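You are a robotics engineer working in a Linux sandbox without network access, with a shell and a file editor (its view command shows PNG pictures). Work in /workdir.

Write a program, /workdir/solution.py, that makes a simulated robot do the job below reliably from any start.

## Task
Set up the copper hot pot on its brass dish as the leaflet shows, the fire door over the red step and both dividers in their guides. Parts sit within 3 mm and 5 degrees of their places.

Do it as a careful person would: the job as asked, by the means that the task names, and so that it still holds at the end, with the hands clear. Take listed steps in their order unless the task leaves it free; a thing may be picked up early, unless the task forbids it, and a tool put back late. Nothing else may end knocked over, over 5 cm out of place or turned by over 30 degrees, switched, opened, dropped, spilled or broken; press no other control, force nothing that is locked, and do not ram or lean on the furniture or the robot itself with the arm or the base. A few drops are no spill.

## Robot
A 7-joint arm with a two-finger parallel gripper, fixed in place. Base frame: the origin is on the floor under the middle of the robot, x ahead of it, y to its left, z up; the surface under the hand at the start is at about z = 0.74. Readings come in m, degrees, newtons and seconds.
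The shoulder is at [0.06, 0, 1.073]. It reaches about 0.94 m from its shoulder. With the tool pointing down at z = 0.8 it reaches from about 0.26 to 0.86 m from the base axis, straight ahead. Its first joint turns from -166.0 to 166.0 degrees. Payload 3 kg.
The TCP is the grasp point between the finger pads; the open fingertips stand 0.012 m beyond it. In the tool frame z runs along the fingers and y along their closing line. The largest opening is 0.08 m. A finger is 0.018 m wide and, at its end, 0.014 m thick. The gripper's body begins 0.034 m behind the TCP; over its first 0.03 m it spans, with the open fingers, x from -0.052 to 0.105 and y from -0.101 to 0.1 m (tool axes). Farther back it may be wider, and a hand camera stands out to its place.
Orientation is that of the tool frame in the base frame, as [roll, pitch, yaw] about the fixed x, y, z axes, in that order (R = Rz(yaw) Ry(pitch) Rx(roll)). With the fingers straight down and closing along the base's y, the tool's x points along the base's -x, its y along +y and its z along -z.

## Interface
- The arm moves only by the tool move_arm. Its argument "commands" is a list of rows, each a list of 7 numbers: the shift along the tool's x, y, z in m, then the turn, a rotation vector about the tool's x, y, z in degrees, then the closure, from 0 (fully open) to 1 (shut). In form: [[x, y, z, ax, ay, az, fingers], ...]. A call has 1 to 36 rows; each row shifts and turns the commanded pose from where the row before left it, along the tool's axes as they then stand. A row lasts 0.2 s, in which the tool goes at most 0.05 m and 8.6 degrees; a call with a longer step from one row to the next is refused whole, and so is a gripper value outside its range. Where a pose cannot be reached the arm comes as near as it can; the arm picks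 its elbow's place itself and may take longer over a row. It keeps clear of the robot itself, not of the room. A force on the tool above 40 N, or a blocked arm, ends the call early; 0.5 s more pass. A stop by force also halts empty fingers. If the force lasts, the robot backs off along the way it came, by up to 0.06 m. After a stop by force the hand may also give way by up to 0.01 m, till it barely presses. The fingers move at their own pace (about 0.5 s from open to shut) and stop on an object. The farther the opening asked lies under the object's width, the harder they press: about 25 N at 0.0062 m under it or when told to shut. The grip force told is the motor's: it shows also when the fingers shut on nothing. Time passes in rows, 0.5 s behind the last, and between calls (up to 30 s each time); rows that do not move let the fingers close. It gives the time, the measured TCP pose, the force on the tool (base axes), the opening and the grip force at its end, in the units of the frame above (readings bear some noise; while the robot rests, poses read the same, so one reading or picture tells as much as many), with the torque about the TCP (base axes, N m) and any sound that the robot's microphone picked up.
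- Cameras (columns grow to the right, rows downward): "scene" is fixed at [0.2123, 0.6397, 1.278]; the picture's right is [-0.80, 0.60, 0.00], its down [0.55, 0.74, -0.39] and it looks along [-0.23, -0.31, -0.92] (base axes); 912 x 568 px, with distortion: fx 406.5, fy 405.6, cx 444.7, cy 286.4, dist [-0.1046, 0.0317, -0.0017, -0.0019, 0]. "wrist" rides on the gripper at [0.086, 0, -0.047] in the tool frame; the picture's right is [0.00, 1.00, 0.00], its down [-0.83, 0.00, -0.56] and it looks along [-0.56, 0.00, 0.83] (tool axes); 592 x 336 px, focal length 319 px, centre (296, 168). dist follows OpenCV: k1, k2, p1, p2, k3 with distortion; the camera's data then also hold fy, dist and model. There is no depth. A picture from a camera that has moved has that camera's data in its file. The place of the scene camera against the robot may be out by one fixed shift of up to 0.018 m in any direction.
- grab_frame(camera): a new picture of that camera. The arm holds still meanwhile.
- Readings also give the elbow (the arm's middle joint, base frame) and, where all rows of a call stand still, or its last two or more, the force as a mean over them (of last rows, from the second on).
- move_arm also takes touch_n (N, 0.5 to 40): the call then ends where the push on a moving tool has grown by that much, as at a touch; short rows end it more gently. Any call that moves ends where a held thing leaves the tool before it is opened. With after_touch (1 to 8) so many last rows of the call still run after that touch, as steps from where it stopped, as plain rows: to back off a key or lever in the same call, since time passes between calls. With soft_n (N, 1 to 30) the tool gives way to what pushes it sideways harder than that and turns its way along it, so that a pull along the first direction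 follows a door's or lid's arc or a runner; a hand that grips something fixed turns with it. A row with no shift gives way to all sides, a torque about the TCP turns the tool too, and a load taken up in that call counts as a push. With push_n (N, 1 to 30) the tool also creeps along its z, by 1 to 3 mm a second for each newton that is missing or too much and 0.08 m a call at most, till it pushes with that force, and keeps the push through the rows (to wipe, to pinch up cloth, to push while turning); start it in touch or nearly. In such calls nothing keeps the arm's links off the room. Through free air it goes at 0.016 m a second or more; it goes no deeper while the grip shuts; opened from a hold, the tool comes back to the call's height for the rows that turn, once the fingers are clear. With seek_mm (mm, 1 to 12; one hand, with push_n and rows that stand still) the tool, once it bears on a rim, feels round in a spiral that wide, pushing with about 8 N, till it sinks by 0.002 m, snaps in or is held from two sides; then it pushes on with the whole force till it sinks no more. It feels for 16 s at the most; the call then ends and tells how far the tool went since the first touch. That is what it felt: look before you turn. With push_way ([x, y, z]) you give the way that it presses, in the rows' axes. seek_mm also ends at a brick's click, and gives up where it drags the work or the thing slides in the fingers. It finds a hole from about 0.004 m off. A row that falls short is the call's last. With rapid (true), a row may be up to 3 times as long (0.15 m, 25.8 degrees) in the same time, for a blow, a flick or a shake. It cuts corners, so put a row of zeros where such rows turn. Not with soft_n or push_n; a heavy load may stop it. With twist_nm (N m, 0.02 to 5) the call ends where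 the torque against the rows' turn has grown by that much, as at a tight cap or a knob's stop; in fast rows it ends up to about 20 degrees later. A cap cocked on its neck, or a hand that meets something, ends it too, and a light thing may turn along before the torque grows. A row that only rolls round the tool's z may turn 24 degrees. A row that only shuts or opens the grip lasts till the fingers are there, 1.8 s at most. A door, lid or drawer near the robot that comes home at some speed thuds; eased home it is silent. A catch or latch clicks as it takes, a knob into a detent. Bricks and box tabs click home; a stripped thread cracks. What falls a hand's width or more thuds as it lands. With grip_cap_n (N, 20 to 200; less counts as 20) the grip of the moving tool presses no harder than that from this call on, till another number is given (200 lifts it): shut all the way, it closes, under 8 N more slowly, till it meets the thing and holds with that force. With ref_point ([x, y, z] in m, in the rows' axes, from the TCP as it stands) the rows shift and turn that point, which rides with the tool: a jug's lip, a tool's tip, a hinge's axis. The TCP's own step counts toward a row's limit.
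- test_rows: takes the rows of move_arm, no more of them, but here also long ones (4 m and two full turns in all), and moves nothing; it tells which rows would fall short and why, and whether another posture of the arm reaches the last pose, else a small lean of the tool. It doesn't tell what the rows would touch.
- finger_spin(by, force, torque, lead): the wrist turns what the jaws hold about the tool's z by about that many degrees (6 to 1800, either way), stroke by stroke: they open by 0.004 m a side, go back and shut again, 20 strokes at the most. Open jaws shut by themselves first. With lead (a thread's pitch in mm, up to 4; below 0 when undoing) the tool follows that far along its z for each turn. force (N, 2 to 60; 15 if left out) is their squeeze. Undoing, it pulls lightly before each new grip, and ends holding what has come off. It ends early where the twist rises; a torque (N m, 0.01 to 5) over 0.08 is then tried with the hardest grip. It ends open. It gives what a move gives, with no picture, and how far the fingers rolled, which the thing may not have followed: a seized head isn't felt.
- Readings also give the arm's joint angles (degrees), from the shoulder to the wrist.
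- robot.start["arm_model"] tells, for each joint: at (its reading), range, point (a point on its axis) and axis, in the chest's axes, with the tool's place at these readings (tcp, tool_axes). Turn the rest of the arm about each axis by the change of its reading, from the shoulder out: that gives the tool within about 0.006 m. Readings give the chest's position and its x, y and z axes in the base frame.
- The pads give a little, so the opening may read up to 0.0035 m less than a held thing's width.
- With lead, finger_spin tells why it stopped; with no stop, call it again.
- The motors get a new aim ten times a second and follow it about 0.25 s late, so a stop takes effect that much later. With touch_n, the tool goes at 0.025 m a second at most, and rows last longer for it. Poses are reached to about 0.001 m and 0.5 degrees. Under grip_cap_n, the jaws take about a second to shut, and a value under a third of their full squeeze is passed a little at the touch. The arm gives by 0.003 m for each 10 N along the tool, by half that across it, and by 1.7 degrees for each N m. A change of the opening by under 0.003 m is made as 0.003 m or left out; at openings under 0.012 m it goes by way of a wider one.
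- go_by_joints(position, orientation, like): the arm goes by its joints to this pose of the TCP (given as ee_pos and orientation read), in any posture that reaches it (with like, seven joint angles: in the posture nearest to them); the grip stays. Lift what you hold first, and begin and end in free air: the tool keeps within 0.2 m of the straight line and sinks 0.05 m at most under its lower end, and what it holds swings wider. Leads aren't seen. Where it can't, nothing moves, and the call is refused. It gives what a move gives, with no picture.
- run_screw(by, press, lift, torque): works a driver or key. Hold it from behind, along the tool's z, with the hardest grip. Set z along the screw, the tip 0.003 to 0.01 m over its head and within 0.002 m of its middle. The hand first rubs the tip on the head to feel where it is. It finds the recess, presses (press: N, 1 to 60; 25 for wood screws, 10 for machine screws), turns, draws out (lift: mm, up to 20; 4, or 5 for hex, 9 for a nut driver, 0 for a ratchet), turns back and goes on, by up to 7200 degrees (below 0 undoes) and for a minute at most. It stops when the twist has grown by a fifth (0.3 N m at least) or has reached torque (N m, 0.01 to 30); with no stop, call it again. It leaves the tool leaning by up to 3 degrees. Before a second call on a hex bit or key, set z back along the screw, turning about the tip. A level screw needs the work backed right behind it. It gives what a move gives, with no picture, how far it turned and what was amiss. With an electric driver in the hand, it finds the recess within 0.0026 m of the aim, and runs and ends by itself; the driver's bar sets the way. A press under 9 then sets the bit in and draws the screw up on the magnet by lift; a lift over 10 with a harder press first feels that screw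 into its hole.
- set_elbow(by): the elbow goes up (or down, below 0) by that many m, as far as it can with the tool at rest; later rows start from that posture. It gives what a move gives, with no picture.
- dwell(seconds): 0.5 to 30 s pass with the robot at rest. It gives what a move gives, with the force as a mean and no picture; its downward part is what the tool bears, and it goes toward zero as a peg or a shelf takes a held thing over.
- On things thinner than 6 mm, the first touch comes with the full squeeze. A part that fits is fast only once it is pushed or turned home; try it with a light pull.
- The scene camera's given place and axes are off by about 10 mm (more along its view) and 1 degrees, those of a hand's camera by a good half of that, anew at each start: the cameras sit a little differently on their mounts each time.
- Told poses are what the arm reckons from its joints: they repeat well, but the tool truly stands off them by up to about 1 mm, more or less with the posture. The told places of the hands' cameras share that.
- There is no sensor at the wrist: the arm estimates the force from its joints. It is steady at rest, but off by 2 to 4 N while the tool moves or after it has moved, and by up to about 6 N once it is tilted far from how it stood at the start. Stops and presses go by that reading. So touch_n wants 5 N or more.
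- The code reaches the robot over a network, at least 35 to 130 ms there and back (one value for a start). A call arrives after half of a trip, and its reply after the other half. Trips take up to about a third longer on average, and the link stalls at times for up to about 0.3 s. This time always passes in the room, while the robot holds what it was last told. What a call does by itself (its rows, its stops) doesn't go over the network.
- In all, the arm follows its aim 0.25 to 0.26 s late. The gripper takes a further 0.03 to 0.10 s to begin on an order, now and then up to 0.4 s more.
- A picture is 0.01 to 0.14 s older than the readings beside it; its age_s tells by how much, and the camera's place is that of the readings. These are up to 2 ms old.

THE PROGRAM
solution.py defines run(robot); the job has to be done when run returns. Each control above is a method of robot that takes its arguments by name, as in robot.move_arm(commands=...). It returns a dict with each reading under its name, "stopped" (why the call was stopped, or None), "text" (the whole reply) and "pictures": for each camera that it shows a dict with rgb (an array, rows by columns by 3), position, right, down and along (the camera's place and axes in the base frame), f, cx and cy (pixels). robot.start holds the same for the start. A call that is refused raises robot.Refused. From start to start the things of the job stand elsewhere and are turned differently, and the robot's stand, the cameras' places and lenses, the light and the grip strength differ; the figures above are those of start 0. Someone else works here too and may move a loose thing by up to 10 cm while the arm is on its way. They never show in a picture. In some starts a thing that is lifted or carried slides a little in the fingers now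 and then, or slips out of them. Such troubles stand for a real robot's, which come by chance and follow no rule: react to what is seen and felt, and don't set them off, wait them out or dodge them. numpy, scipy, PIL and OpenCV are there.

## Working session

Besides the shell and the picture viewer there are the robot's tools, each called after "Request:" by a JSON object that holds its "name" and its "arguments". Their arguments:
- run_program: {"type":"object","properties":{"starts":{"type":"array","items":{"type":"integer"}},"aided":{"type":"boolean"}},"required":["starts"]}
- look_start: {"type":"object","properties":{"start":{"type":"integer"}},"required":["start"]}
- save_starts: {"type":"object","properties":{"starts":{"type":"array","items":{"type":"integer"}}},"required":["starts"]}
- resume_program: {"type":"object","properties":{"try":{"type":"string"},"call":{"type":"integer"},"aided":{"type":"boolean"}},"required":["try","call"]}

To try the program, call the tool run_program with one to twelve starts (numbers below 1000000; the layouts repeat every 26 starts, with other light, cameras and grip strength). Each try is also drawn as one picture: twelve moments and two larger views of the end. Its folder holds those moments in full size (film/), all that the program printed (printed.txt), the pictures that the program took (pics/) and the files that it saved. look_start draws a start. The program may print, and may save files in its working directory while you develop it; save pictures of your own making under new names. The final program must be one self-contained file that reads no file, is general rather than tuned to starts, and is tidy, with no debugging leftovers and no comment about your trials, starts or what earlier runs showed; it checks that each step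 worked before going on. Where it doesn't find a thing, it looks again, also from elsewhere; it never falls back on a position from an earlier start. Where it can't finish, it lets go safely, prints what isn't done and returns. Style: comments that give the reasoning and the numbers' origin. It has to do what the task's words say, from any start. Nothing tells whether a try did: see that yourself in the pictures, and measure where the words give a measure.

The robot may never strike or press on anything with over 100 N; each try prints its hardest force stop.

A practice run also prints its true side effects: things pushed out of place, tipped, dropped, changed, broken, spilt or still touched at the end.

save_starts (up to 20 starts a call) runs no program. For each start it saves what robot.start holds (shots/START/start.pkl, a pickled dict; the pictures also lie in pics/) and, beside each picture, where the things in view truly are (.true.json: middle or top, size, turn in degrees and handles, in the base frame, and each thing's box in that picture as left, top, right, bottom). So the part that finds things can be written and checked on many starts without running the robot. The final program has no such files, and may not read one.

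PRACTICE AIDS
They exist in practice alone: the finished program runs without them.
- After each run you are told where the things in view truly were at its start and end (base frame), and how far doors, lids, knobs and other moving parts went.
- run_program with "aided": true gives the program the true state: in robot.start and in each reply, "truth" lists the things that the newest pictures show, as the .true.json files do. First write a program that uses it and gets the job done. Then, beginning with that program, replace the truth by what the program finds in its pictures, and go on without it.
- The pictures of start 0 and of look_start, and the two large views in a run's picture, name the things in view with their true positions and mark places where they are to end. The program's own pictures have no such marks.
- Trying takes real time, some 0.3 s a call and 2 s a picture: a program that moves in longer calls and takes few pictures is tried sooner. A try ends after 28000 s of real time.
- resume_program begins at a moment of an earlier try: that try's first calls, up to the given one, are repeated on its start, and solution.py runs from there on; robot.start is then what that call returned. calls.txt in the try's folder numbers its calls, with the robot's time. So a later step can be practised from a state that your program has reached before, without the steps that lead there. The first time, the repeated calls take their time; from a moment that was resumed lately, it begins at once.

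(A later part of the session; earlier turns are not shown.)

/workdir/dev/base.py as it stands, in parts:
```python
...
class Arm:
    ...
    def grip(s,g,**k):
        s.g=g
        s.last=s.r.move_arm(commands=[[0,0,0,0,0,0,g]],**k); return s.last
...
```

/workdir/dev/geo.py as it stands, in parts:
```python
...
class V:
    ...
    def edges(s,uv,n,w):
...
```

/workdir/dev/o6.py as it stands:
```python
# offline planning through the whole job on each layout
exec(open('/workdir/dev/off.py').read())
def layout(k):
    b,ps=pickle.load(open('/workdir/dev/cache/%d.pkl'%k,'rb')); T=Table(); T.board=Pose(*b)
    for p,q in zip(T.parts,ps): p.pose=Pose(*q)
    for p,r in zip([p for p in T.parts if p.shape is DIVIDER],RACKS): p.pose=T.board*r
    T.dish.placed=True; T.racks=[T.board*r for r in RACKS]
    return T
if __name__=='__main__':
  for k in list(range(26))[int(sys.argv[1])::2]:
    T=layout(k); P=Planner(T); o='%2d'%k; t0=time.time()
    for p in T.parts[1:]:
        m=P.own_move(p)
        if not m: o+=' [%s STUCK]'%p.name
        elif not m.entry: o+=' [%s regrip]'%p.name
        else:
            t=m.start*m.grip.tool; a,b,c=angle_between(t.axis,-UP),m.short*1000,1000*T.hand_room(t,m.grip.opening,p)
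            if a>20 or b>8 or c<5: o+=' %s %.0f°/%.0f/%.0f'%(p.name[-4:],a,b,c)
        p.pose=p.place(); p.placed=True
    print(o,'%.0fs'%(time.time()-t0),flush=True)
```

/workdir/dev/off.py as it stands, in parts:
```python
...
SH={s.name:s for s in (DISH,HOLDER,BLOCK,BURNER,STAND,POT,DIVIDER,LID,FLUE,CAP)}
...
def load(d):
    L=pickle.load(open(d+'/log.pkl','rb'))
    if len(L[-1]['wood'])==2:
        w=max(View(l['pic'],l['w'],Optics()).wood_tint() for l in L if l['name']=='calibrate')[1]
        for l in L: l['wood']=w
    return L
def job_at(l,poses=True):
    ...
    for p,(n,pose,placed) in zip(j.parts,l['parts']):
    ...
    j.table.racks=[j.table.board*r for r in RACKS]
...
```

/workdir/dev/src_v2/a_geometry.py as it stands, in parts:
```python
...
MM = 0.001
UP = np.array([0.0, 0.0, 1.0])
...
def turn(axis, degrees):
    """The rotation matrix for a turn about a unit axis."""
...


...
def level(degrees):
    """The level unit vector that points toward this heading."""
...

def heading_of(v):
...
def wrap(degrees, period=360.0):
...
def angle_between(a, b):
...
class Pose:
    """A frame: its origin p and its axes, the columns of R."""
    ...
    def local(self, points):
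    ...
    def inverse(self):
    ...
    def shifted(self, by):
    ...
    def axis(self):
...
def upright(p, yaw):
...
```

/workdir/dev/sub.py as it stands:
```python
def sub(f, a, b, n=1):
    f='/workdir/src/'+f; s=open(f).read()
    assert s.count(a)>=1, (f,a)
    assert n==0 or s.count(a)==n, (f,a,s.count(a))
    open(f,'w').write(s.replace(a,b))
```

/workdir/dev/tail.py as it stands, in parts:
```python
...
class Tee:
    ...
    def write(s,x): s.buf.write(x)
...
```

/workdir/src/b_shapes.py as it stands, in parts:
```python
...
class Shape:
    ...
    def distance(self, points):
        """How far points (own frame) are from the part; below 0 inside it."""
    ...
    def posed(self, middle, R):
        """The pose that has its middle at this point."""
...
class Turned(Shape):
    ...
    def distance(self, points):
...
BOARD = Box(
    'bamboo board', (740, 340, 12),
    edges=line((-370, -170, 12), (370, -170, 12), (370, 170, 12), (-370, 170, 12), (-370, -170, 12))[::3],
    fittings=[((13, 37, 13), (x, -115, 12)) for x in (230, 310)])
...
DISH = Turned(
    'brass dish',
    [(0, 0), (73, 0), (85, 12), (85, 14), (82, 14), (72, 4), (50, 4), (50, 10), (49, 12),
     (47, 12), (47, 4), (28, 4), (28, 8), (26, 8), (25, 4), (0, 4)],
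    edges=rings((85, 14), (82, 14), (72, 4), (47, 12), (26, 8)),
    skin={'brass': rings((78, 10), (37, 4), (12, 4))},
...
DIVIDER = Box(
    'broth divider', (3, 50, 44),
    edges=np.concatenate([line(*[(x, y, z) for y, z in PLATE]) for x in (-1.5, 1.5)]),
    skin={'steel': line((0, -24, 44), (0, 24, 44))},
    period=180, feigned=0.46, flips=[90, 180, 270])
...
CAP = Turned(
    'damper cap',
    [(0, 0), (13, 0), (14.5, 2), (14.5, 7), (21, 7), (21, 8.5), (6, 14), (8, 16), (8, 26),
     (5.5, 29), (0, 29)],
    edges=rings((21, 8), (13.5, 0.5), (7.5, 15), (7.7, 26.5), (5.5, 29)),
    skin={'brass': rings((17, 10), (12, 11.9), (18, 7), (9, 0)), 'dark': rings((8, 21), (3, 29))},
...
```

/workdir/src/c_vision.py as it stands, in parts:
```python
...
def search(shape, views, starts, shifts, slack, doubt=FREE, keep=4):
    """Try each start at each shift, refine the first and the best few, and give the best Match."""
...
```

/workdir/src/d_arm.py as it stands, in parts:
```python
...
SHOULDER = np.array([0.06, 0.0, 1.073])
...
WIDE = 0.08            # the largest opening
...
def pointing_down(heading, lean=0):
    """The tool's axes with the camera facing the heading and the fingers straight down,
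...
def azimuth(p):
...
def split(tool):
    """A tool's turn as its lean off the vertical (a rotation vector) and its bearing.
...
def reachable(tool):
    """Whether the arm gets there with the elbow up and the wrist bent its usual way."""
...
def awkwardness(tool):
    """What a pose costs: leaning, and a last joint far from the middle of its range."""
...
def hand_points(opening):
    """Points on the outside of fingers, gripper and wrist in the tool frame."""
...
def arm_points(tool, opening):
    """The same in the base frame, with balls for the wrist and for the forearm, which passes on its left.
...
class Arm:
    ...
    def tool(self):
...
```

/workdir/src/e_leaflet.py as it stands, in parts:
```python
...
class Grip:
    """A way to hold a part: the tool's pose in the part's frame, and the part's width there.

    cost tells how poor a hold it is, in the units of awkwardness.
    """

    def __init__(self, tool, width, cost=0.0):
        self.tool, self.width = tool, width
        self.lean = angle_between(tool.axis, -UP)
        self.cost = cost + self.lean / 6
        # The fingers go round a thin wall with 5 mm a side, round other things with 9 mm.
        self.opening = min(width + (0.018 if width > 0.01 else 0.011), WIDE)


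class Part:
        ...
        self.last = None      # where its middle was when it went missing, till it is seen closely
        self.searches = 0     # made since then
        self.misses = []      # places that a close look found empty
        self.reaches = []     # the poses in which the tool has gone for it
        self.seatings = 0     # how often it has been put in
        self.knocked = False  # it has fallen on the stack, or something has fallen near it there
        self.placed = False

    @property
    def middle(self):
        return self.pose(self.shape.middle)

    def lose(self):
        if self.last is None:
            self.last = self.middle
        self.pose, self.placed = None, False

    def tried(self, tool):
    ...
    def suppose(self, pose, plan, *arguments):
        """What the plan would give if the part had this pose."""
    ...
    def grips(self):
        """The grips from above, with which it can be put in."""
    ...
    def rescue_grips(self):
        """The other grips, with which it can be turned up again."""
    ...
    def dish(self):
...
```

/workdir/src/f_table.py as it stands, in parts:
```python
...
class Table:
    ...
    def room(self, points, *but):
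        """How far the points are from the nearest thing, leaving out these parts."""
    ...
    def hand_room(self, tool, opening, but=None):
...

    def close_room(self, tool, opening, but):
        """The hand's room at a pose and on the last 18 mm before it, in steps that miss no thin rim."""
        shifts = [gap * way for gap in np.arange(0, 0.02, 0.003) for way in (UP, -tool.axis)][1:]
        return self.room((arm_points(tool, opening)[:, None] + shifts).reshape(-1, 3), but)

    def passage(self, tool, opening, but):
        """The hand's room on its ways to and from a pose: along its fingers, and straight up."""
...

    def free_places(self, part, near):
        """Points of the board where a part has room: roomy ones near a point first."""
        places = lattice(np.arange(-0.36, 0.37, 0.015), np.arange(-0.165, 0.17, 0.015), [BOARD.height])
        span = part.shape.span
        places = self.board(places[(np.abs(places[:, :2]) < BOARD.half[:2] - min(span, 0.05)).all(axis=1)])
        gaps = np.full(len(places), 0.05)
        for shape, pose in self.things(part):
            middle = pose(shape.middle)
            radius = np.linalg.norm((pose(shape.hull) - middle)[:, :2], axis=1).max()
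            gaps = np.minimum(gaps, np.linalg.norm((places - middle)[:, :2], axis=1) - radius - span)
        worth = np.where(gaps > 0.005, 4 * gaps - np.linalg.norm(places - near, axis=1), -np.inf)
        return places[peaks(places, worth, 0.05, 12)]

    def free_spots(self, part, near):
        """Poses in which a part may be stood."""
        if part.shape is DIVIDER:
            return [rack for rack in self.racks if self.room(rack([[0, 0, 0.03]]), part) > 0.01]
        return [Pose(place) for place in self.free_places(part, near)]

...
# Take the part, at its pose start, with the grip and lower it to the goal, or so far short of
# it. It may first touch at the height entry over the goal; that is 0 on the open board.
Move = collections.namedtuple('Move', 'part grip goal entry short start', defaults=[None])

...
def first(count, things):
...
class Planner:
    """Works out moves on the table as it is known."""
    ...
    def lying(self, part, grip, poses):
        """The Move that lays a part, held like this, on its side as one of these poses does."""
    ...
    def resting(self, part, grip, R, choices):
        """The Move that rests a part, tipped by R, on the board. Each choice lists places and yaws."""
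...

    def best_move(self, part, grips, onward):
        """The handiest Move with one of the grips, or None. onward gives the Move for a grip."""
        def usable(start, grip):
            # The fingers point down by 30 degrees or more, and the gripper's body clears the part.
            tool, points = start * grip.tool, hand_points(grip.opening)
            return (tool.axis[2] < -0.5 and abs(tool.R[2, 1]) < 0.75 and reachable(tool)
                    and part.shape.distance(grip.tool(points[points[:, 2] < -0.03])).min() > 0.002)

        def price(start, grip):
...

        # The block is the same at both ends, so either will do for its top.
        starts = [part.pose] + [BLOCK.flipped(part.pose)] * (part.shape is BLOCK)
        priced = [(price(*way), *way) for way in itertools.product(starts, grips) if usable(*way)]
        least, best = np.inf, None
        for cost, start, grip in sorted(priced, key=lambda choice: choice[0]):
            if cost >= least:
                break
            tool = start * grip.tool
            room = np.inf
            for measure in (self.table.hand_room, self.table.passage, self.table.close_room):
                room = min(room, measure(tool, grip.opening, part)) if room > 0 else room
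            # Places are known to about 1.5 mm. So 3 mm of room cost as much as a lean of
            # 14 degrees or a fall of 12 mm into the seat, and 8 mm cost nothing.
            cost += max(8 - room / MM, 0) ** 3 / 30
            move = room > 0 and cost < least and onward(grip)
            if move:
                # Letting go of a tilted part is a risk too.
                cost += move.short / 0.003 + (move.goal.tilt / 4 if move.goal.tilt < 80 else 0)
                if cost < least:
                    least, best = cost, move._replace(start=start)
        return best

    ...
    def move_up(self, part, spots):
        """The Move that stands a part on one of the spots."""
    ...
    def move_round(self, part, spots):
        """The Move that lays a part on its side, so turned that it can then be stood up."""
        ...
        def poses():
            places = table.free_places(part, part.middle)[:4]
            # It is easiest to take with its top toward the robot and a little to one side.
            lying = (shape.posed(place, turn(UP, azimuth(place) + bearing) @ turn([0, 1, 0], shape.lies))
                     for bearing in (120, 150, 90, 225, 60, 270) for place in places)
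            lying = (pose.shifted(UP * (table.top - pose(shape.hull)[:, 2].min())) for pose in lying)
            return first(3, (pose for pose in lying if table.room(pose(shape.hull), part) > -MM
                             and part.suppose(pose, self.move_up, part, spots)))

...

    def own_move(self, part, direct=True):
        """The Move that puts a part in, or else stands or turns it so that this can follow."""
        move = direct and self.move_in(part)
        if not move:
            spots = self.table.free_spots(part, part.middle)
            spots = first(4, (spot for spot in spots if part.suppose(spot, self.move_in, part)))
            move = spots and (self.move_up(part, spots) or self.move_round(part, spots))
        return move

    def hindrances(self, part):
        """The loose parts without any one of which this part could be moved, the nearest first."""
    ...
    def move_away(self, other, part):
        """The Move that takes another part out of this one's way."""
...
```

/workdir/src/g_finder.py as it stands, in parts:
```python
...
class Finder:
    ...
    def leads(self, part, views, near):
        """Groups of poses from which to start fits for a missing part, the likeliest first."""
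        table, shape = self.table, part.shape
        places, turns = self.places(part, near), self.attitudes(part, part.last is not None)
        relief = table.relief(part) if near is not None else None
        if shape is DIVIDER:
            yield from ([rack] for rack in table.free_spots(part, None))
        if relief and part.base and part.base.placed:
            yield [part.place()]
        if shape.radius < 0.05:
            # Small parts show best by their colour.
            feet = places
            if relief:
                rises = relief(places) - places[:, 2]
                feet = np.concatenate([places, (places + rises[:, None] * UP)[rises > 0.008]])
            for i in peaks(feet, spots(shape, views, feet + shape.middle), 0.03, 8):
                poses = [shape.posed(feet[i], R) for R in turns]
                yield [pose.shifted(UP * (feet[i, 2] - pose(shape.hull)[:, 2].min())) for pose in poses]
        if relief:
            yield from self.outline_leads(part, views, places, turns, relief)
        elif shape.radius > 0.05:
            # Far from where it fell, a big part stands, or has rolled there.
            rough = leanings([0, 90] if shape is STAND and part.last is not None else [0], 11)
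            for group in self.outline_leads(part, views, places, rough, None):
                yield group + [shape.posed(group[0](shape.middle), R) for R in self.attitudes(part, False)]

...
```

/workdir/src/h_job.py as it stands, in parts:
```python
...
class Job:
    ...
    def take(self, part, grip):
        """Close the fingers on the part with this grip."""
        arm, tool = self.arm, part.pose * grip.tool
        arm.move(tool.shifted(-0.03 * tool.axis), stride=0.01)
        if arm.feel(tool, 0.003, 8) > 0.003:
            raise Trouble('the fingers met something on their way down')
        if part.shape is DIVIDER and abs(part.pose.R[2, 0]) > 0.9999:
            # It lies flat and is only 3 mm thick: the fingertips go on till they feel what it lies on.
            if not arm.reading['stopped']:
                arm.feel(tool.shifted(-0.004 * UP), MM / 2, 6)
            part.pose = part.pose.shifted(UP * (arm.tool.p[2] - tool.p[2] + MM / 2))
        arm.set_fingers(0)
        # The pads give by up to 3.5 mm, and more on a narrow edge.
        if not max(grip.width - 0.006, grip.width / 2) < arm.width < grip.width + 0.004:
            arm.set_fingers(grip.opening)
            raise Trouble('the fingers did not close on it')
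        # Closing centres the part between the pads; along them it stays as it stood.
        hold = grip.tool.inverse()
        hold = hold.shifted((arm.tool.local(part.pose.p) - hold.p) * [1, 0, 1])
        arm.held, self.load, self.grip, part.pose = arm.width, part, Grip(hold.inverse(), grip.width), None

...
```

```bash
cd /workdir && cat > dev/o15.py <<'E'
exec(open('/workdir/dev/off.py').read())
print({s.name:(s.rights,s.lies) for s in SH.values()})
L=load('/workdir/runs/032_start1026'); j=job_at(L[76]); T=j.table; P=j.planner; p=j.parts[10]
print(p.pose.tilt,'axis bearing',wrap(heading_of(p.pose.axis)-azimuth(p.middle)),'dist',np.linalg.norm((p.middle-SHOULDER)[:2]))
ok=[]
for g in p.rescue_grips()+p.grips():
    t=p.pose*g.tool; pts=hand_points(g.opening)
    if t.axis[2]<-.5 and abs(t.R[2,1])<.75 and reachable(t) and p.shape.distance(g.tool(pts[pts[:,2]<-.03])).min()>.002:
        r=T.hand_room(t,g.opening,p)
        if r>0: ok.append((g,r,angle_between(t.axis,-UP)))
print(len(ok),sorted({round(g.lean) for g,_,_ in ok}))
spots=T.free_spots(p,p.middle); print(len(spots),[bool(p.suppose(s,P.move_in,p)) for s in spots])
places=T.free_places(p,p.middle)[:4]
for bearing in (120,150,90,225,60,270,180):
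    o=[]
    for place in places:
        pose=CAP.posed(place,turn(UP,azimuth(place)+bearing)@turn([0,1,0],CAP.lies)); pose=pose.shifted(UP*(T.top-pose(CAP.hull)[:,2].min()))
        m=p.suppose(pose,P.move_up,p,spots[:4]); o.append(m and (round(m.grip.lean),round(m.goal.tilt)))
    print(bearing,o)
E
python3 dev/o15.py
```

```text
{'brass dish': (np.int64(95), np.int64(95)), 'fuel holder': (np.int64(65), np.int64(90)), 'fuel block': (np.int64(56), np.int64(90)), 'burner ring': (np.int64(65), np.int64(90)), 'fire stand': (np.int64(61), np.int64(90)), 'copper pot': (np.int64(70), np.int64(71)), 'broth divider': (np.int64(4), np.int64(90)), 'ring lid': (np.int64(83), np.int64(83)), 'flue pipe': (np.int64(25), np.int64(91)), 'damper cap': (np.int64(70), np.int64(127))}
125.31158461709134 axis bearing 8.662009581101245 dist 0.5892874528848292
15 [72, 80, 88, 120, 128, 136, 152]
12 [True, True, True, True, True, True, True, True, True, True, True, True]
120 [(72, 42), (72, 42), (72, 42), (72, 42)]
150 [(96, 42), (96, 42), (96, 42), (96, 42)]
90 [(72, 42), (72, 42), (72, 42), (72, 42)]
225 [None, None, None, (96, 42)]
60 [(72, 42), (72, 42), (72, 42), (72, 42)]
270 [None, None, None, (96, 42)]
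180 [(96, 42), None, (96, 42), (96, 42)]
```

```bash
cd /workdir && cat >> dev/o15.py <<'E'
print('own',P.own_move(p),'round',P.move_round(p,spots[:4]))
pose=CAP.posed(places[0],turn(UP,azimuth(places[0])+120)@turn([0,1,0],CAP.lies)); pose=pose.shifted(UP*(T.top-pose(CAP.hull)[:,2].min()))
for g,r,w in ok:
    t=p.pose*g.tool
    print(round(g.lean),'world %.0f room %.1f pass %.1f close %.1f'%(w,r*1000,1000*T.passage(t,g.opening,p),1000*T.close_room(t,g.opening,p)),'bearing %.0f'%split(t)[1],bool(P.lying(p,g,[pose])))
E
python3 dev/o15.py | tail -17
```

```text
180 [(96, 42), None, (96, 42), (96, 42)]
own None round None
120 world 5 room 0.5 pass -1.5 close -1.9 bearing 189 True
152 world 28 room 0.4 pass 4.5 close 0.4 bearing 20 False
128 world 12 room 3.5 pass 0.5 close -1.3 bearing 18 False
120 world 14 room 1.5 pass -1.3 close -1.3 bearing 17 False
152 world 27 room 2.2 pass 3.3 close 2.2 bearing 9 False
152 world 27 room 5.8 pass 2.8 close 5.8 bearing 9 False
152 world 27 room 9.4 pass 4.1 close 9.4 bearing 9 False
120 world 5 room 0.5 pass -1.5 close -1.9 bearing 9 False
88 world 37 room 1.0 pass -1.6 close -1.9 bearing 9 True
80 world 45 room 1.5 pass -2.2 close -1.6 bearing 9 True
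72 world 53 room 0.2 pass -1.9 close -1.1 bearing 9 False
72 world 53 room 2.0 pass -2.1 close -1.5 bearing 9 True
72 world 53 room 0.5 pass -1.8 close -2.0 bearing 9 True
152 world 28 room 0.4 pass 13.8 close 0.4 bearing -3 False
136 world 16 room 2.4 pass -0.5 close 2.4 bearing -1 False
```

```bash
cd /workdir && python3 - <<'E'
import glob,re,numpy as np,pickle,collections
rows=collections.defaultdict(list); carries=collections.Counter(); slips=collections.Counter()
for d in sorted(glob.glob('/workdir/runs/0[123]*')):
    try: L=open(d+'/full.txt').read().split('\n'); log=pickle.load(open(d+'/log.pkl','rb'))
    except Exception: continue
    if int(d[14:17])<15: continue
    try: dish=log[-1]['parts'][0][1][0]
    except Exception: continue
    cur=None
    for i,l in enumerate(L):
        m=re.search(r'move (.*?) from tilt',l)
        if m: cur=m[1]; carries[cur]+=1
        if 'it slipped out' in l and cur:
            inj=any('DROP' in k for k in L[i-2:i]); slips[cur]+=not inj
            rec=re.search(r'foot (-?\d+) up, (\d+) from',' '.join(L[i:i+3]))
            # position from the log: first pose of that part after the slip
            call=re.search(r'call (\d+)',' '.join(L[i:i+4]))
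            got=None
            if call:
                for e in log:
                    if e['call']>int(call[1]):
                        for n,pose,placed in e['parts']:
                            if n==cur and pose is not None and not placed and e['name']!='seek' and e['part']==cur: got=pose
                        if got: break
            s='%s%s %s/%s->'%(d[-4:].strip('t'),'' if inj else '*',rec and rec[1],rec and rec[2])
            s+='%.0f,z%.0f,t%.0f'%(1000*np.linalg.norm((got[0]-dish)[:2]),1000*(got[0][2]-.752),np.degrees(np.arccos(got[1][2,2]))) if got else 'lost'
            rows[cur].append(s)
for k,v in rows.items(): print(k,'carries',carries[k],'real slips',slips[k],'\n   ','  '.join(v))
E
```

```text
flue pipe carries 55 real slips 6 
    201 186/1->0,z141,t0  206 179/52->161,z61,t180  1014* 106/164->180,z21,t92  1014* 56/274->302,z22,t92  1014* 52/265->302,z21,t92  212 151/114->104,z21,t92  213 95/164->lost  1023* 144/131->179,z20,t91  1026* 146/127->213,z21,t92  1048* 159/87->105,z23,t92
fuel block carries 51 real slips 1 
    203 43/121->163,z17,t87  206 48/0->1,z7,t3  1010* 40/228->264,z-1,t0  209 46/21->27,z23,t59  210 49/0->1,z9,t3  212 48/2->2,z7,t1  214 48/243->186,z18,t87
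fire stand carries 45 real slips 1 
    203 60/86->49,z24,t26  1006* 33/53->lost  212 64/25->13,z12,t8  213 40/278->330,z0,t0
broth divider carries 100 real slips 2 
    203 40/228->349,z-1,t1  206* 29/348->279,z-3,t2  206 40/202->351,z12,t107  206 58/360->344,z17,t113  208 64/241->267,z1,t89  209 73/179->259,z-3,t34  211 51/252->257,z1,t90  1030* 78/264->273,z-0,t7
damper cap carries 34 real slips 2 
    203 45/306->298,z6,t33  1005* 97/159->171,z-1,t2  1026* 35/191->180,z23,t129
fuel holder carries 57 real slips 3 
    1005* 42/175->222,z-2,t2  207* 40/0->52,z12,t12  1014* 40/70->111,z-1,t0
copper pot carries 45 real slips 1 
    208 95/1->1,z58,t0  213* 79/149->178,z-0,t0  214 87/46->65,z44,t43
ring lid carries 43 real slips 2 
    1008* 54/253->268,z2,t1  209 181/41->110,z74,t58  211 180/99->lost  212 142/178->166,z56,t43  214 52/264->264,z-0,t0  1031* 30/252->252,z-1,t0
burner ring carries 43 real slips 1 
    1009* 47/89->140,z-1,t0  212 56/1->1,z16,t0
```

```bash
cd /workdir && cat > dev/mc.py <<'E'
# Monte Carlo of the rescue planning: mc.py part_index tilt rmin rmax n [seed]
exec(open('/workdir/dev/o6.py').read().split("if __name__")[0])
def fallen(rng,idx,tilt,rmin,rmax):
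    while True:
        k=int(rng.integers(26)); T=layout(k); p=T.parts[idx]; home=p.middle
        for q in T.parts[1:idx]: q.pose=q.place(); q.placed=True
        for _ in range(30):
            a=heading_of(home-T.dish.middle)+rng.normal()*40; r=rng.uniform(rmin,rmax)*MM; h=rng.uniform(0,360)
            pose=p.shape.posed(T.dish.middle+r*level(a),turn(UP,h)@turn([0,1,0],tilt)@turn(UP,rng.uniform(0,360)*(p.shape is not DIVIDER)))
            pose=pose.shifted(UP*(T.top+.0003-pose(p.shape.hull)[:,2].min()))
            pts=pose(np.concatenate([p.shape.hull,p.shape.edges[:,0]]))
            if T.room(pts,p)>-.0005 and (np.abs(T.board.local(pts)[:,:2])<BOARD.half[:2]).all():
                p.pose=pose; return k,T,p,r,wrap(a-azimuth(T.dish.middle)),wrap(h-a),wrap(h-azimuth(pose.p))
def chain(T,p):
    P=Planner(T); o=[]
    for _ in range(6):
        m=P.own_move(p)
        if not m:
            for other in P.hindrances(p):
                m=P.move_away(other,p)
                if m: break
        if not m: return False,o
        t=m.start*m.grip.tool; room=min(f(t,m.grip.opening,m.part) for f in (T.hand_room,T.passage,T.close_room))
        o.append('%s w%.0f l%.0f r%.0f>%.0f'%(m.part.name[-3:],m.grip.width*1000,angle_between(t.axis,-UP),room*1000,m.goal.tilt))
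        if m.part is p and m.entry and np.linalg.norm(m.goal.p-p.place().p)<.002: return True,o
        g=m.goal; m.part.pose=upright([*g.p[:2],T.top],g.yaw) if 5<g.tilt<50 else g
    return False,o
if __name__=='__main__':
    idx,tilt,rmin,rmax,n=map(int,sys.argv[1:6]); seed=int(sys.argv[6]) if len(sys.argv)>6 else 0; good=0; t0=time.time(); steps=0; bad=[]
    for i in range(n):
        k,T,p,r,side,rel,bear=fallen(np.random.default_rng([seed,i]),idx,tilt,rmin,rmax); ok,o=chain(T,p); good+=ok; steps+=len(o)*ok
        if not ok: bad.append('#%d r%.0f s%.0f a%.0f b%.0f%s'%(i,r*1000,side,rel,bear,o or ''))
        if os.environ.get('V'): print(i,'r%.0f s%.0f a%.0f b%.0f'%(r*1000,side,rel,bear),ok,o,flush=True)
    print(p.name,tilt,'r',rmin,rmax,'ok %d/%d steps %.1f, %.0f s each'%(good,n,steps/max(good,1),(time.time()-t0)/n),' | '.join(bad[:12]),flush=True)
E
(python3 dev/mc.py 9 91 95 125 20; python3 dev/mc.py 9 91 125 200 20; python3 dev/mc.py 9 180 100 200 10) & (python3 dev/mc.py 10 127 90 130 20; python3 dev/mc.py 10 127 130 220 20;  python3 dev/mc.py 10 0 90 140 10); wait
```

```text
flue pipe 91 r 95 125 ok 1/20 steps 2.0, 4 s each #0 r104 s-141 a-97 b131 | #1 r119 s-160 a66 b-93 | #2 r99 s174 a-100 b76 | #3 r122 s-100 a-143 b128 | #4 r116 s149 a97 b-123 | #5 r124 s-111 a-60 b-163 | #6 r117 s-164 a-51 b150 | #7 r119 s-118 a-122 b131 | #8 r115 s-130 a-88 b150 | #9 r125 s-100 a58 b-33 | #10 r114 s-76 a119 b53 | #11 r112 s-153 a99 b-52
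damper cap 127 r 90 130 ok 3/20 steps 2.0, 6 s each #1 r122 s173 a94 b-96 | #2 r114 s-155 a145 b-5 | #3 r103 s-127 a164 b44 | #5 r106 s-162 a-144 b57 | #7 r122 s-139 a-101 b128 | #8 r116 s-154 a-64 b147 | #9 r99 s-69 a-129 b170 | #10 r115 s-108 a151 b53 | #11 r113 s-172 a118 b-53 | #12 r102 s-177 a-177 b7 | #13 r107 s-95 a162 b77 | #14 r124 s-101 a168 b78
flue pipe 91 r 125 200 ok 8/20 steps 2.2, 10 s each #0 r128 s-134 a110 b-15 | #1 r125 s-43 a4 b-34 | #2 r170 s-162 a152 b-4 | #3 r149 s-100 a136 b50 | #8 r192 s-57 a131 b87 | #9 r143 s-77 a-121 b173 | #10 r171 s-76 a119 b57 | #11 r153 s-86 a63 b-11 | #12 r147 s-132 a138 b17 | #14 r189 s-170 a-123 b74 | #18 r158 s-90 a115 b39 | #19 r138 s-101 a130 b42
damper cap 127 r 130 220 ok 12/20 steps 2.7, 12 s each #0 r134 s-139 a115 b-15 | #3 r159 s-127 a164 b48 | #8 r144 s-159 a113 b-42 | #9 r151 s-69 a-129 b173 | #10 r186 s-108 a151 b59['cap w42 l7 r7>127', 'cap w42 l7 r8>127', 'cap w42 l7 r8>127', 'cap w42 l7 r8>127', 'cap w42 l7 r8>127', 'cap w42 l7 r8>127'] | #11 r164 s-105 a82 b-10 | #18 r170 s-114 a139 b39 | #19 r146 s-117 a146 b41
damper cap 0 r 90 140 ok 8/10 steps 1.0, 1 s each #3 r106 s-127 a164 b43 | #9 r102 s-69 a-129 b170
flue pipe 180 r 100 200 ok 1/10 steps 3.0, 14 s each #0 r104 s-134 a110 b-17 | #1 r180 s-160 a66 b-87 | #2 r160 s-162 a152 b-4 | #3 r132 s-100 a136 b46 | #4 r141 s153 a-44 b103 | #5 r110 s162 a-11 b147 | #6 r173 s-164 a-51 b150 | #8 r115 s-136 a89 b-40 | #9 r124 s-77 a-121 b172
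```

```bash
cd /workdir && cp -r src /tmp/src_v32 && python3 - <<'E'
import sys; sys.path.insert(0,'dev')
from sub import sub
sub('e_leaflet.py','''    cost tells how poor a hold it is, in the units of awkwardness.
    """

    def __init__(self, tool, width, cost=0.0):
        self.tool, self.width = tool, width
        self.lean = angle_between(tool.axis, -UP)
        self.cost = cost + self.lean / 6
''','''    cost tells how poor a hold it is, in the units of awkwardness. In a grip that is not
    square to it, the part may turn as the fingers close.
    """

    def __init__(self, tool, width, cost=0.0, square=True):
        self.tool, self.width = tool, width
        self.lean = angle_between(tool.axis, -UP)
        self.cost = cost + square * self.lean / 6
        # The pads give by up to 3.5 mm, and more on a narrow edge.
        self.least = max(width - 0.006 if square else 0, width / 2)
''')
sub('e_leaflet.py','''    @property
    def dish(self):''','''    def pinches(self):
        """Grips across it as it lies, from any side. They serve only to shift it."""
        grips, hull = [], self.pose(self.shape.hull) - self.middle
        for heading in heading_of(self.pose.axis) + np.arange(0, 360, 15):
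            across = level(heading + 90)
            ends = hull @ across
            centre = self.middle + across * (ends.max() + ends.min()) / 2
            # A round wall has to be taken near its middle; flat ends hold anywhere.
            backs = (0, 4, 8, 14, 20) if abs(across @ self.pose.axis) > 0.99 else (0, 4, 8)
            axes = [pointing_down(heading, lean) for lean in range(-56, 57, 8)]
            grips += [Grip(self.pose.inverse() * Pose(centre - back * MM * R[:, 2], R), np.ptp(ends),
                           back / 8, square=False) for R in axes for back in backs]
        return [grip for grip in grips if grip.width < WIDE - 0.004]

    @property
    def dish(self):''')
sub('f_table.py','''    def close_room(self, tool, opening, but):
        """The hand's room at a pose and on the last 18 mm before it, in steps that miss no thin rim."""
        shifts = [gap * way for gap in np.arange(0, 0.02, 0.003) for way in (UP, -tool.axis)][1:]
        return self.room((arm_points(tool, opening)[:, None] + shifts).reshape(-1, 3), but)
''','''    def swept_room(self, points, way, length, but):
        """The room of points that go along a direction, in steps of 3 mm that miss no thin rim."""
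        shifts = np.arange(0.003, length, 0.003)[:, None, None] * way
        return self.room((points + shifts).reshape(-1, 3), but)

    def close_room(self, tool, opening, but):
        """The hand's room on the last 18 mm of its ways to a pose."""
        return min(self.swept_room(arm_points(tool, opening), way, 0.02, but) for way in (UP, -tool.axis))

    def way_out(self, tool, opening, part, load):
        """How far a hand under the pot's rim has to draw back along its fingers before it can
        rise, and the room that it has on that way with the points of its load."""
        hand = arm_points(tool, opening)
        for run in (0.045, 0.07, 0.1, 0.13):
            # The load begins in touch with what it lies against.
            room = min(self.swept_room(hand, -tool.axis, run, part),
                       self.swept_room(load, -tool.axis, run, part) + 0.003)
            both = np.concatenate([hand, load]) - run * tool.axis
            if room <= 0 or self.swept_room(both, UP, 0.12, part) > 0.005:
                return run, room
        return run, 0
''')
sub('f_table.py','''            gaps = np.minimum(gaps, np.linalg''','''            # The gripper's body needs room too beside the pot on its stand, which is 0.16 m high.
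            radius += 0.06 * (pose(shape.hull)[:, 2].max() > self.top + 0.13)
            gaps = np.minimum(gaps, np.linalg''')
sub('f_table.py','''# it. It may first touch at the height entry over the goal; that is 0 on the open board.
Move = collections.namedtuple('Move', 'part grip goal entry short start', defaults=[None])''',
'''# it. It may first touch at the height entry over the goal; that is 0 on the open board. With a
# run, the hand comes and leaves by so much along its fingers, as there is no room straight up.
Move = collections.namedtuple('Move', 'part grip goal entry short start run', defaults=[None, 0])''')
sub('f_table.py','''            tool = start * grip.tool
            room = np.inf
            for measure in (self.table.hand_room, self.table.passage, self.table.close_room):
                room = min(room, measure(tool, grip.opening, part)) if room > 0 else room
''','''            run, room = self.access(part, start * grip.tool, grip.opening)
''')
sub('f_table.py','''move._replace(start=start)''','''move._replace(start=start, run=run)''')
sub('f_table.py','''    def best_move(self''','''    def access(self, part, tool, opening):
        """The run of a Move that takes the part with the tool at this pose, and the hand's room."""
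        table = self.table
        room = there = table.hand_room(tool, opening, part)
        for measure in (table.passage, table.close_room):
            room = min(room, measure(tool, opening, part)) if room > 0 else room
        if room > 0 or there <= 0:
            return 0, room
        run, room = table.way_out(tool, opening, part, part.pose(part.shape.hull))
        return run, min(room, there)

    def best_move(self''')
sub('f_table.py','''    def own_move(self, part, direct=True):
        """The Move that puts a part in, or else stands or turns it so that this can follow."""''','''    def move_out(self, part):
        """The Move that takes a part out into the open, lying as it does."""
        places = [place for place in self.table.free_places(part, part.middle)
                  if np.linalg.norm(place - part.middle) > 0.06][:3]
        choices = [[(place, yaw) for yaw in range(0, 360, 30)] for place in places]
        return self.best_move(part, part.pinches(), lambda grip: self.resting(part, grip, part.pose.R, choices))

    def own_move(self, part, direct=True):
        """The Move that puts a part in, or else stands, turns or shifts it so that this can follow."""''')
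sub('f_table.py','''            move = spots and (self.move_up(part, spots) or self.move_round(part, spots))''','''            move = spots and (self.move_up(part, spots) or self.move_round(part, spots) or self.move_out(part))''')
sub('h_job.py','''        # The pads give by up to 3.5 mm, and more on a narrow edge.
        if not max(grip.width - 0.006, grip.width / 2) < arm.width < grip.width + 0.004:''','''        if not grip.least < arm.width < grip.width + 0.004:''')
s=open('dev/mc.py').read()
s=s.replace("room=min(f(t,m.grip.opening,m.part) for f in (T.hand_room,T.passage,T.close_room))","room=P.access(m.part,t,m.grip.opening)[1]").replace("r%.0f>%.0f'%(","r%.0f>%.0f%s'%(").replace("room*1000,m.goal.tilt))","room*1000,m.goal.tilt,' run%.0f'%(m.run*1000)*bool(m.run)+' P'*(m.grip.least<m.grip.width-.0061)))")
open('dev/mc.py','w').write(s)
E
python3 -c "
exec(open('dev/off.py').read()); print(DISH.radius,DISH.height,DISH.section)"
(python3 dev/mc.py 9 91 95 125 20; python3 dev/mc.py 9 91 125 200 20) & (python3 dev/mc.py 10 127 90 130 20; python3 dev/mc.py 10 127 130 220 20); wait
```

```text
0.08500000000000002 0.014 [[ 0.  0.]
 [73.  0.]
 [85. 12.]
 [85. 14.]
 [82. 14.]
 [72.  4.]
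 [50.  4.]
 [50. 10.]
 [49. 12.]
 [47. 12.]
 [47.  4.]
 [28.  4.]
 [28.  8.]
 [26.  8.]
 [25.  4.]
 [ 0.  4.]]Traceback (most recent call last):
  File "/workdir/dev/mc.py", line 31, in <module>
    k,T,p,r,side,rel,bear=fallen(np.random.default_rng([seed,i]),idx,tilt,rmin,rmax); ok,o=chain(T,p); good+=ok; steps+=len(o)*ok
                                                                                           ~~~~~^^^^^
  File "/workdir/dev/mc.py", line 24, in chain
    o.append('%s w%.0f l%.0f r%.0f>%.0f%s'%(m.part.name[-3:],m.grip.width*1000,angle_between(t.axis,-UP),room*1000,m.goal.tilt,' run%.0f'%(m.run*1000)*bool(m.run)+' P'*(m.grip.least<m.grip.width-.0061)))
                                                                                                                                                                   ~~~~^^~~~~~~~~~~~~~~~~~~~~~~~~~~~~~~~~
TypeError: can't multiply sequence by non-int of type 'numpy.bool'
Traceback (most recent call last):
  File "/workdir/dev/mc.py", line 31, in <module>
    k,T,p,r,side,rel,bear=fallen(np.random.default_rng([seed,i]),idx,tilt,rmin,rmax); ok,o=chain(T,p); good+=ok; steps+=len(o)*ok
                                                                                           ~~~~~^^^^^
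  File "/workdir/dev/mc.py", line 24, in chain
    o.append('%s w%.0f l%.0f r%.0f>%.0f%s'%(m.part.name[-3:],m.grip.width*1000,angle_between(t.axis,-UP),room*1000,m.goal.tilt,' run%.0f'%(m.run*1000)*bool(m.run)+' P'*(m.grip.least<m.grip.width-.0061)))
                                                                                                                                                                   ~~~~^^~~~~~~~~~~~~~~~~~~~~~~~~~~~~~~~~
TypeError: can't multiply sequence by non-int of type 'numpy.bool'
Traceback (most recent call last):
  File "/workdir/dev/mc.py", line 31, in <module>
    k,T,p,r,side,rel,bear=fallen(np.random.default_rng([seed,i]),idx,tilt,rmin,rmax); ok,o=chain(T,p); good+=ok; steps+=len(o)*ok
                                                                                           ~~~~~^^^^^
  File "/workdir/dev/mc.py", line 24, in chain
    o.append('%s w%.0f l%.0f r%.0f>%.0f%s'%(m.part.name[-3:],m.grip.width*1000,angle_between(t.axis,-UP),room*1000,m.goal.tilt,' run%.0f'%(m.run*1000)*bool(m.run)+' P'*(m.grip.least<m.grip.width-.0061)))
                                                                                                                                                                   ~~~~^^~~~~~~~~~~~~~~~~~~~~~~~~~~~~~~~~
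TypeError: can't multiply sequence by non-int of type 'numpy.bool'
Traceback (most recent call last):
  File "/workdir/dev/mc.py", line 31, in <module>
    k,T,p,r,side,rel,bear=fallen(np.random.default_rng([seed,i]),idx,tilt,rmin,rmax); ok,o=chain(T,p); good+=ok; steps+=len(o)*ok
                                                                                           ~~~~~^^^^^
  File "/workdir/dev/mc.py", line 24, in chain
    o.append('%s w%.0f l%.0f r%.0f>%.0f%s'%(m.part.name[-3:],m.grip.width*1000,angle_between(t.axis,-UP),room*1000,m.goal.tilt,' run%.0f'%(m.run*1000)*bool(m.run)+' P'*(m.grip.least<m.grip.width-.0061)))
                                                                                                                                                                   ~~~~^^~~~~~~~~~~~~~~~~~~~~~~~~~~~~~~~~
TypeError: can't multiply sequence by non-int of type 'numpy.bool'
```

```bash
cd /workdir && sed -i "s/' P'\*(m.grip.least<m.grip.width-.0061)/' P'*bool(m.grip.least<m.grip.width-.0061)/" dev/mc.py
(python3 dev/mc.py 9 91 95 125 20; python3 dev/mc.py 9 91 125 200 20) 2>&1 | cut -c1-700 & (python3 dev/mc.py 10 127 90 130 20; python3 dev/mc.py 10 127 130 220 20) 2>&1 | cut -c1-700; wait
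```

```text
flue pipe 91 r 95 125 ok 17/20 steps 2.8, 6 s each #2 r99 s174 a-100 b76 | #10 r114 s-76 a119 b53 | #18 r118 s-41 a-2 b-39
flue pipe 91 r 125 200 ok 16/20 steps 2.6, 9 s each #1 r125 s-43 a4 b-34 | #8 r192 s-57 a131 b87 | #18 r158 s-90 a115 b39['ipe w62 l16 r7>91 P', 'ipe w69 l24 r10>91 P', 'ipe w69 l24 r10>91 P', 'ipe w62 l16 r15>91 P', 'ipe w69 l16 r15>91 P', 'ipe w62 l24 r6>91 P'] | #19 r138 s-101 a130 b42['ipe w69 l16 r6>91 P', 'ipe w62 l24 r6>91 P', 'ipe w69 l24 r6>91 P', 'ipe w62 l24 r6>91 P', 'ipe w69 l24 r6>91 P', 'ipe w62 l24 r6>91 P']
Still running in the background as job /tmp/bash_jobs.1000/f53d4130611e (pid 10972).
```

```bash
cd /workdir && sleep 120; cat /tmp/bash_jobs.1000/f53d4130611e/stdout | tail -n +3; cat > dev/o16.py <<'E'
exec(open('/workdir/dev/mc.py').read().split("if __name__=='__main__':\n    idx")[0])
idx,tilt,rmin,rmax,i=map(int,sys.argv[1:6])
k,T,p,*r=fallen(np.random.default_rng([0,i]),idx,tilt,rmin,rmax); P=Planner(T); print('layout',k,T.board.p*1000,round(T.board.yaw),r)
for step in range(2):
    print('at',T.board.local(p.middle)*1000,'dist %.0f'%(1000*np.linalg.norm((p.middle-SHOULDER)[:2])),'bearing %.0f'%wrap(heading_of(p.pose.axis)-azimuth(p.middle)))
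    spots=T.free_spots(p,p.middle); spots=first(4,(s for s in spots if p.suppose(s,P.move_in,p))); print(' spots',[(T.board.local(s.p)[:2]*1000).round() for s in spots])
    for place in T.free_places(p,p.middle)[:4]:
        o=[]
        for bearing in (120,150,90,225,60,270,180):
            pose=p.shape.posed(place,turn(UP,azimuth(place)+bearing)@turn([0,1,0],p.shape.lies)); pose=pose.shifted(UP*(T.top-pose(p.shape.hull)[:,2].min()))
            m=p.suppose(pose,P.move_up,p,spots); o.append(m and (round(m.grip.lean),round(m.goal.tilt)))
        print('  ',(T.board.local(place)[:2]*1000).round(),o)
    t=time.time(); m=P.own_move(p); print(' move %.0fs'%(time.time()-t),m and m.grip.width)
    if not m: break
    p.pose=m.goal
E
python3 dev/o16.py 9 91 125 200 19
```

```text
damper cap 127 r 90 130 ok 15/20 steps 2.9, 16 s each #9 r99 s-69 a-129 b170 | #10 r115 s-108 a151 b53['cap w41 l32 r5>127 P', 'cap w42 l7 r8>127', 'cap w42 l7 r8>127', 'cap w42 l7 r8>127', 'cap w42 l7 r8>127', 'cap w42 l7 r8>127'] | #13 r107 s-95 a162 b77 | #18 r108 s-114 a139 b34['cap w35 l32 r5>127 P', 'cap w41 l16 r7>127 P', 'cap w42 l16 r7>127 P', 'cap w41 l16 r7>127 P', 'cap w42 l16 r7>127 P', 'cap w41 l16 r7>127 P'] | #19 r97 s-117 a146 b37
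damper cap 127 r 130 220 ok 16/20 steps 2.8, 17 s each #3 r159 s-127 a164 b48['cap w42 l1 r9>127', 'cap w42 l7 r8>127', 'cap w42 l7 r8>127', 'cap w42 l7 r8>127', 'cap w42 l7 r8>127', 'cap w42 l7 r8>127'] | #10 r186 s-108 a151 b59['cap w42 l7 r7>127', 'cap w42 l7 r8>127', 'cap w42 l7 r8>127', 'cap w42 l7 r8>127', 'cap w42 l7 r8>127', 'cap w42 l7 r8>127'] | #18 r170 s-114 a139 b39['cap w42 l1 r9>127', 'cap w42 l23 r6>127', 'cap w42 l23 r6>127', 'cap w42 l23 r6>127', 'cap w42 l23 r6>127', 'cap w42 l23 r6>127'] | #19 r146 s-117 a146 b41['cap w42 l1 r4>127', 'cap w42 l23 r6>127', 'cap w42 l23 r6>127', 'cap w42 l23 r6>127', 'cap w42 l23 r6>127', 'cap w42 l23 r6>127']
layout 9 [262.2 674.1 739.3] 0 [0.13826230900436534, -100.94143060037985, 130.2122494574685, 41.546425490140535]
at [123.6 -15.5  33.3] dist 735 bearing 40
 spots [array([240.,  -0.]), array([255.,  60.]), array([300.,  -0.]), array([195., -45.])]
   [240.  -0.] [None, (72, 12), None, (56, 0), None, (56, 0), (64, 6)]
   [255.  60.] [None, None, None, (56, 0), None, None, (64, 6)]
   [300.  -0.] [None, (48, 6), None, (64, 6), None, None, (64, 6)]
   [240. 120.] [None, None, None, None, None, None, None]
 move 11s 0.06895633811737248
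at [240.  -0.  33.] dist 806 bearing -13
 spots [array([240.,  -0.]), array([285.,  30.]), array([255.,  75.]), array([330.,  -0.])]
   [240.  -0.] [None, (32, 0), None, (56, 6), None, (56, 0), (40, 0)]
   [285.  30.] [None, (40, 0), None, (56, 6), None, None, (64, 12)]
   [255.  75.] [None, None, None, (56, 0), None, None, (56, 0)]
   [330.  -0.] [None, (48, 6), None, (56, 6), None, None, (64, 12)]
 move 8s 0.06159627142479324
```

```bash
cd /workdir && grep -n "free_places\|free_spots" src/*.py && python3 - <<'E'
import sys; sys.path.insert(0,'dev')
from sub import sub
sub('f_table.py','''    def free_places(self, part, near):
        """Points of the board where a part has room: roomy ones near a point first."""
''','''    def free_places(self, part, near=None):
        """Points of the board where a part has room: roomy ones near a point first.

        That point is, as a rule, on the way to the dish and 0.55 m from the shoulder, where
        the hand can lean to all sides.
        """
        if near is None:
            near = np.array([*(SHOULDER + 0.55 * level(azimuth(self.dish.middle)))[:2], self.top])
''')
sub('f_table.py','def free_spots(self, part, near):','def free_spots(self, part, near=None):')
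sub('f_table.py','''            places = table.free_places(part, part.middle)[:4]''','''            places = table.free_places(part)[:4]''')
sub('f_table.py','''                     for bearing in (120, 150, 90, 225, 60, 270) for place in places)''','''                     for place in places for bearing in (120, 150, 90, 225, 60, 270))''')
sub('f_table.py','''            return first(3, (pose for pose in lying''','''            return first(8, (pose for pose in lying''')
sub('f_table.py','''        places = [place for place in self.table.free_places(part, part.middle)
                  if np.linalg.norm(place - part.middle) > 0.06][:3]
        choices = [[(place, yaw) for yaw in range(0, 360, 30)] for place in places]
        return self.best_move(part, part.pinches(), lambda grip: self.resting(part, grip, part.pose.R, choices))''','''        places = (p for p in self.table.free_places(part) if np.linalg.norm(p - part.middle) > 0.06)
        choices = [[(place, yaw) for yaw in range(0, 360, 30)] for place in first(3, places)]
        return self.best_move(part, part.pinches(),
                              lambda grip: self.resting(part, grip, part.pose.R, choices))''')
sub('f_table.py','''            spots = self.table.free_spots(part, part.middle)
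            spots = first(4, (spot for spot in spots if part.suppose(spot, self.move_in, part)))
            move = spots and (self.move_up(part, spots) or self.move_round(part, spots) or self.move_out(part))''','''            spots = self.table.free_spots(part)
            spots = first(4, (spot for spot in spots if part.suppose(spot, self.move_in, part)))
            move = spots and (self.move_up(part, spots) or self.move_round(part, spots)
                              or self.move_out(part))''')
sub('g_finder.py','table.free_spots(part, None)','table.free_spots(part)')
E
(timeout 560 python3 dev/mc.py 9 91 100 260 40) 2>&1 | cut -c1-900 & (timeout 560 python3 dev/mc.py 10 127 100 260 30) 2>&1 | cut -c1-900; wait
```

```text
src/f_table.py:96:    def free_places(self, part, near):
src/f_table.py:111:    def free_spots(self, part, near):
src/f_table.py:115:        return [Pose(place) for place in self.free_places(part, near)]
src/f_table.py:305:            places = table.free_places(part, part.middle)[:4]
src/f_table.py:318:        places = [place for place in self.table.free_places(part, part.middle)
src/f_table.py:327:            spots = self.table.free_spots(part, part.middle)
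src/f_table.py:341:        spots = self.table.free_spots(other, other.middle + 0.1 * unit(other.middle - part.middle))
src/g_finder.py:119:            yield from ([rack] for rack in table.free_spots(part, None))
src/h_job.py:304:            move = self.planner.standing(self.load, self.grip, table.free_spots(self.load, arm.tool.p))
flue pipe 91 r 100 260 ok 39/40 steps 2.2, 4 s each #5 r241 s-73 a29 b-31
damper cap 127 r 100 260 ok 30/30 steps 2.8, 11 s each 
```

```bash
cd /workdir && (for a in "9 180 100 250 12" "2 90 95 300 12" "1 180 95 300 8" "1 90 95 300 8" "9 91 98 120 20 1"; do timeout 400 python3 dev/mc.py $a; done) > /tmp/m1.txt 2>&1 &
cd /workdir; (for a in "6 90 100 300 16" "3 180 100 300 8" "3 90 100 300 8" "4 90 130 300 8" "10 0 100 140 16"; do timeout 400 python3 dev/mc.py $a; done) > /tmp/m2.txt 2>&1 &
sleep 570; cut -c1-600 /tmp/m1.txt /tmp/m2.txt
```

```text
flue pipe 180 r 100 250 ok 11/12 steps 2.9, 7 s each #1 r101 s-43 a4 b-34
fuel block 90 r 95 300 ok 12/12 steps 1.8, 15 s each 
```

```bash
cd /workdir && pkill -f "dev/mc.py"; sleep 1; pkill -f "for a in"; pkill -f dev/mc.py; sleep 1; pkill -f dev/mc.py; sleep 1; pkill -f dev/mc.py; sleep 1; pkill -f dev/mc.py; cat /tmp/m1.txt /tmp/m2.txt | cut -c1-300; (V=1 timeout 200 python3 dev/mc.py 6 90 100 300 6 | cut -c1-250) & (V=1 timeout 200 python3 dev/mc.py 3 180 100 300 4 | cut -c1-250); wait
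```

```text
flue pipe 180 r 100 250 ok 11/12 steps 2.9, 7 s each #1 r101 s-43 a4 b-34
fuel block 90 r 95 300 ok 12/12 steps 1.8, 15 s each 
Terminated                 timeout 400 python3 dev/mc.py $a
Terminated                 timeout 400 python3 dev/mc.py $a
Terminated                 timeout 400 python3 dev/mc.py $a
Terminated                 timeout 400 python3 dev/mc.py $a
Terminated                 timeout 400 python3 dev/mc.py $a
Terminated                 timeout 400 python3 dev/mc.py $a
Terminated                 timeout 400 python3 dev/mc.py $a
0 r108 s176 a160 b-25 True ['ing w56 l0 r9>180 P', 'ing w56 l36 r5>90', 'ing w56 l58 r7>0']
1 r258 s-93 a15 b-58 True ['ing w56 l0 r9>180 P', 'ing w56 l36 r5>90', 'ing w56 l58 r8>0']
2 r124 s111 a-37 b62 True ['ing w56 l52 r5>90', 'ing w56 l59 r1>0']
3 r164 s-151 a-173 b44 True ['ing w56 l36 r6>90', 'ing w56 l58 r8>0']
burner ring 180 r 100 300 ok 4/4 steps 2.5, 18 s each 
0 r108 s-115 a92 b-15 True ['der w44 l30 r1>90 run45', 'der w50 l50 r0>0', 'der w3 l0 r21>0']
1 r101 s-36 a-3 b-36 False []
2 r124 s179 a-106 b76 True ['der w44 l24 r5>90 P', 'der w50 l60 r0>0', 'der w3 l0 r5>0']
3 r164 s-93 a129 b50 True ['der w44 l15 r1>90', 'der w50 l50 r0>0', 'der w3 l8 r4>0']
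4 r222 s-145 a-140 b91 True ['der w50 l30 r1>90', 'der w50 l50 r0>0', 'der w3 l0 r11>0']
5 r120 s169 a-19 b149 True ['der w50 l20 r1>90 run45', 'der w50 l60 r0>0', 'der w3 l0 r5>0']
broth divider 90 r 100 300 ok 5/6 steps 3.0, 16 s each #1 r101 s-36 a-3 b-36
```

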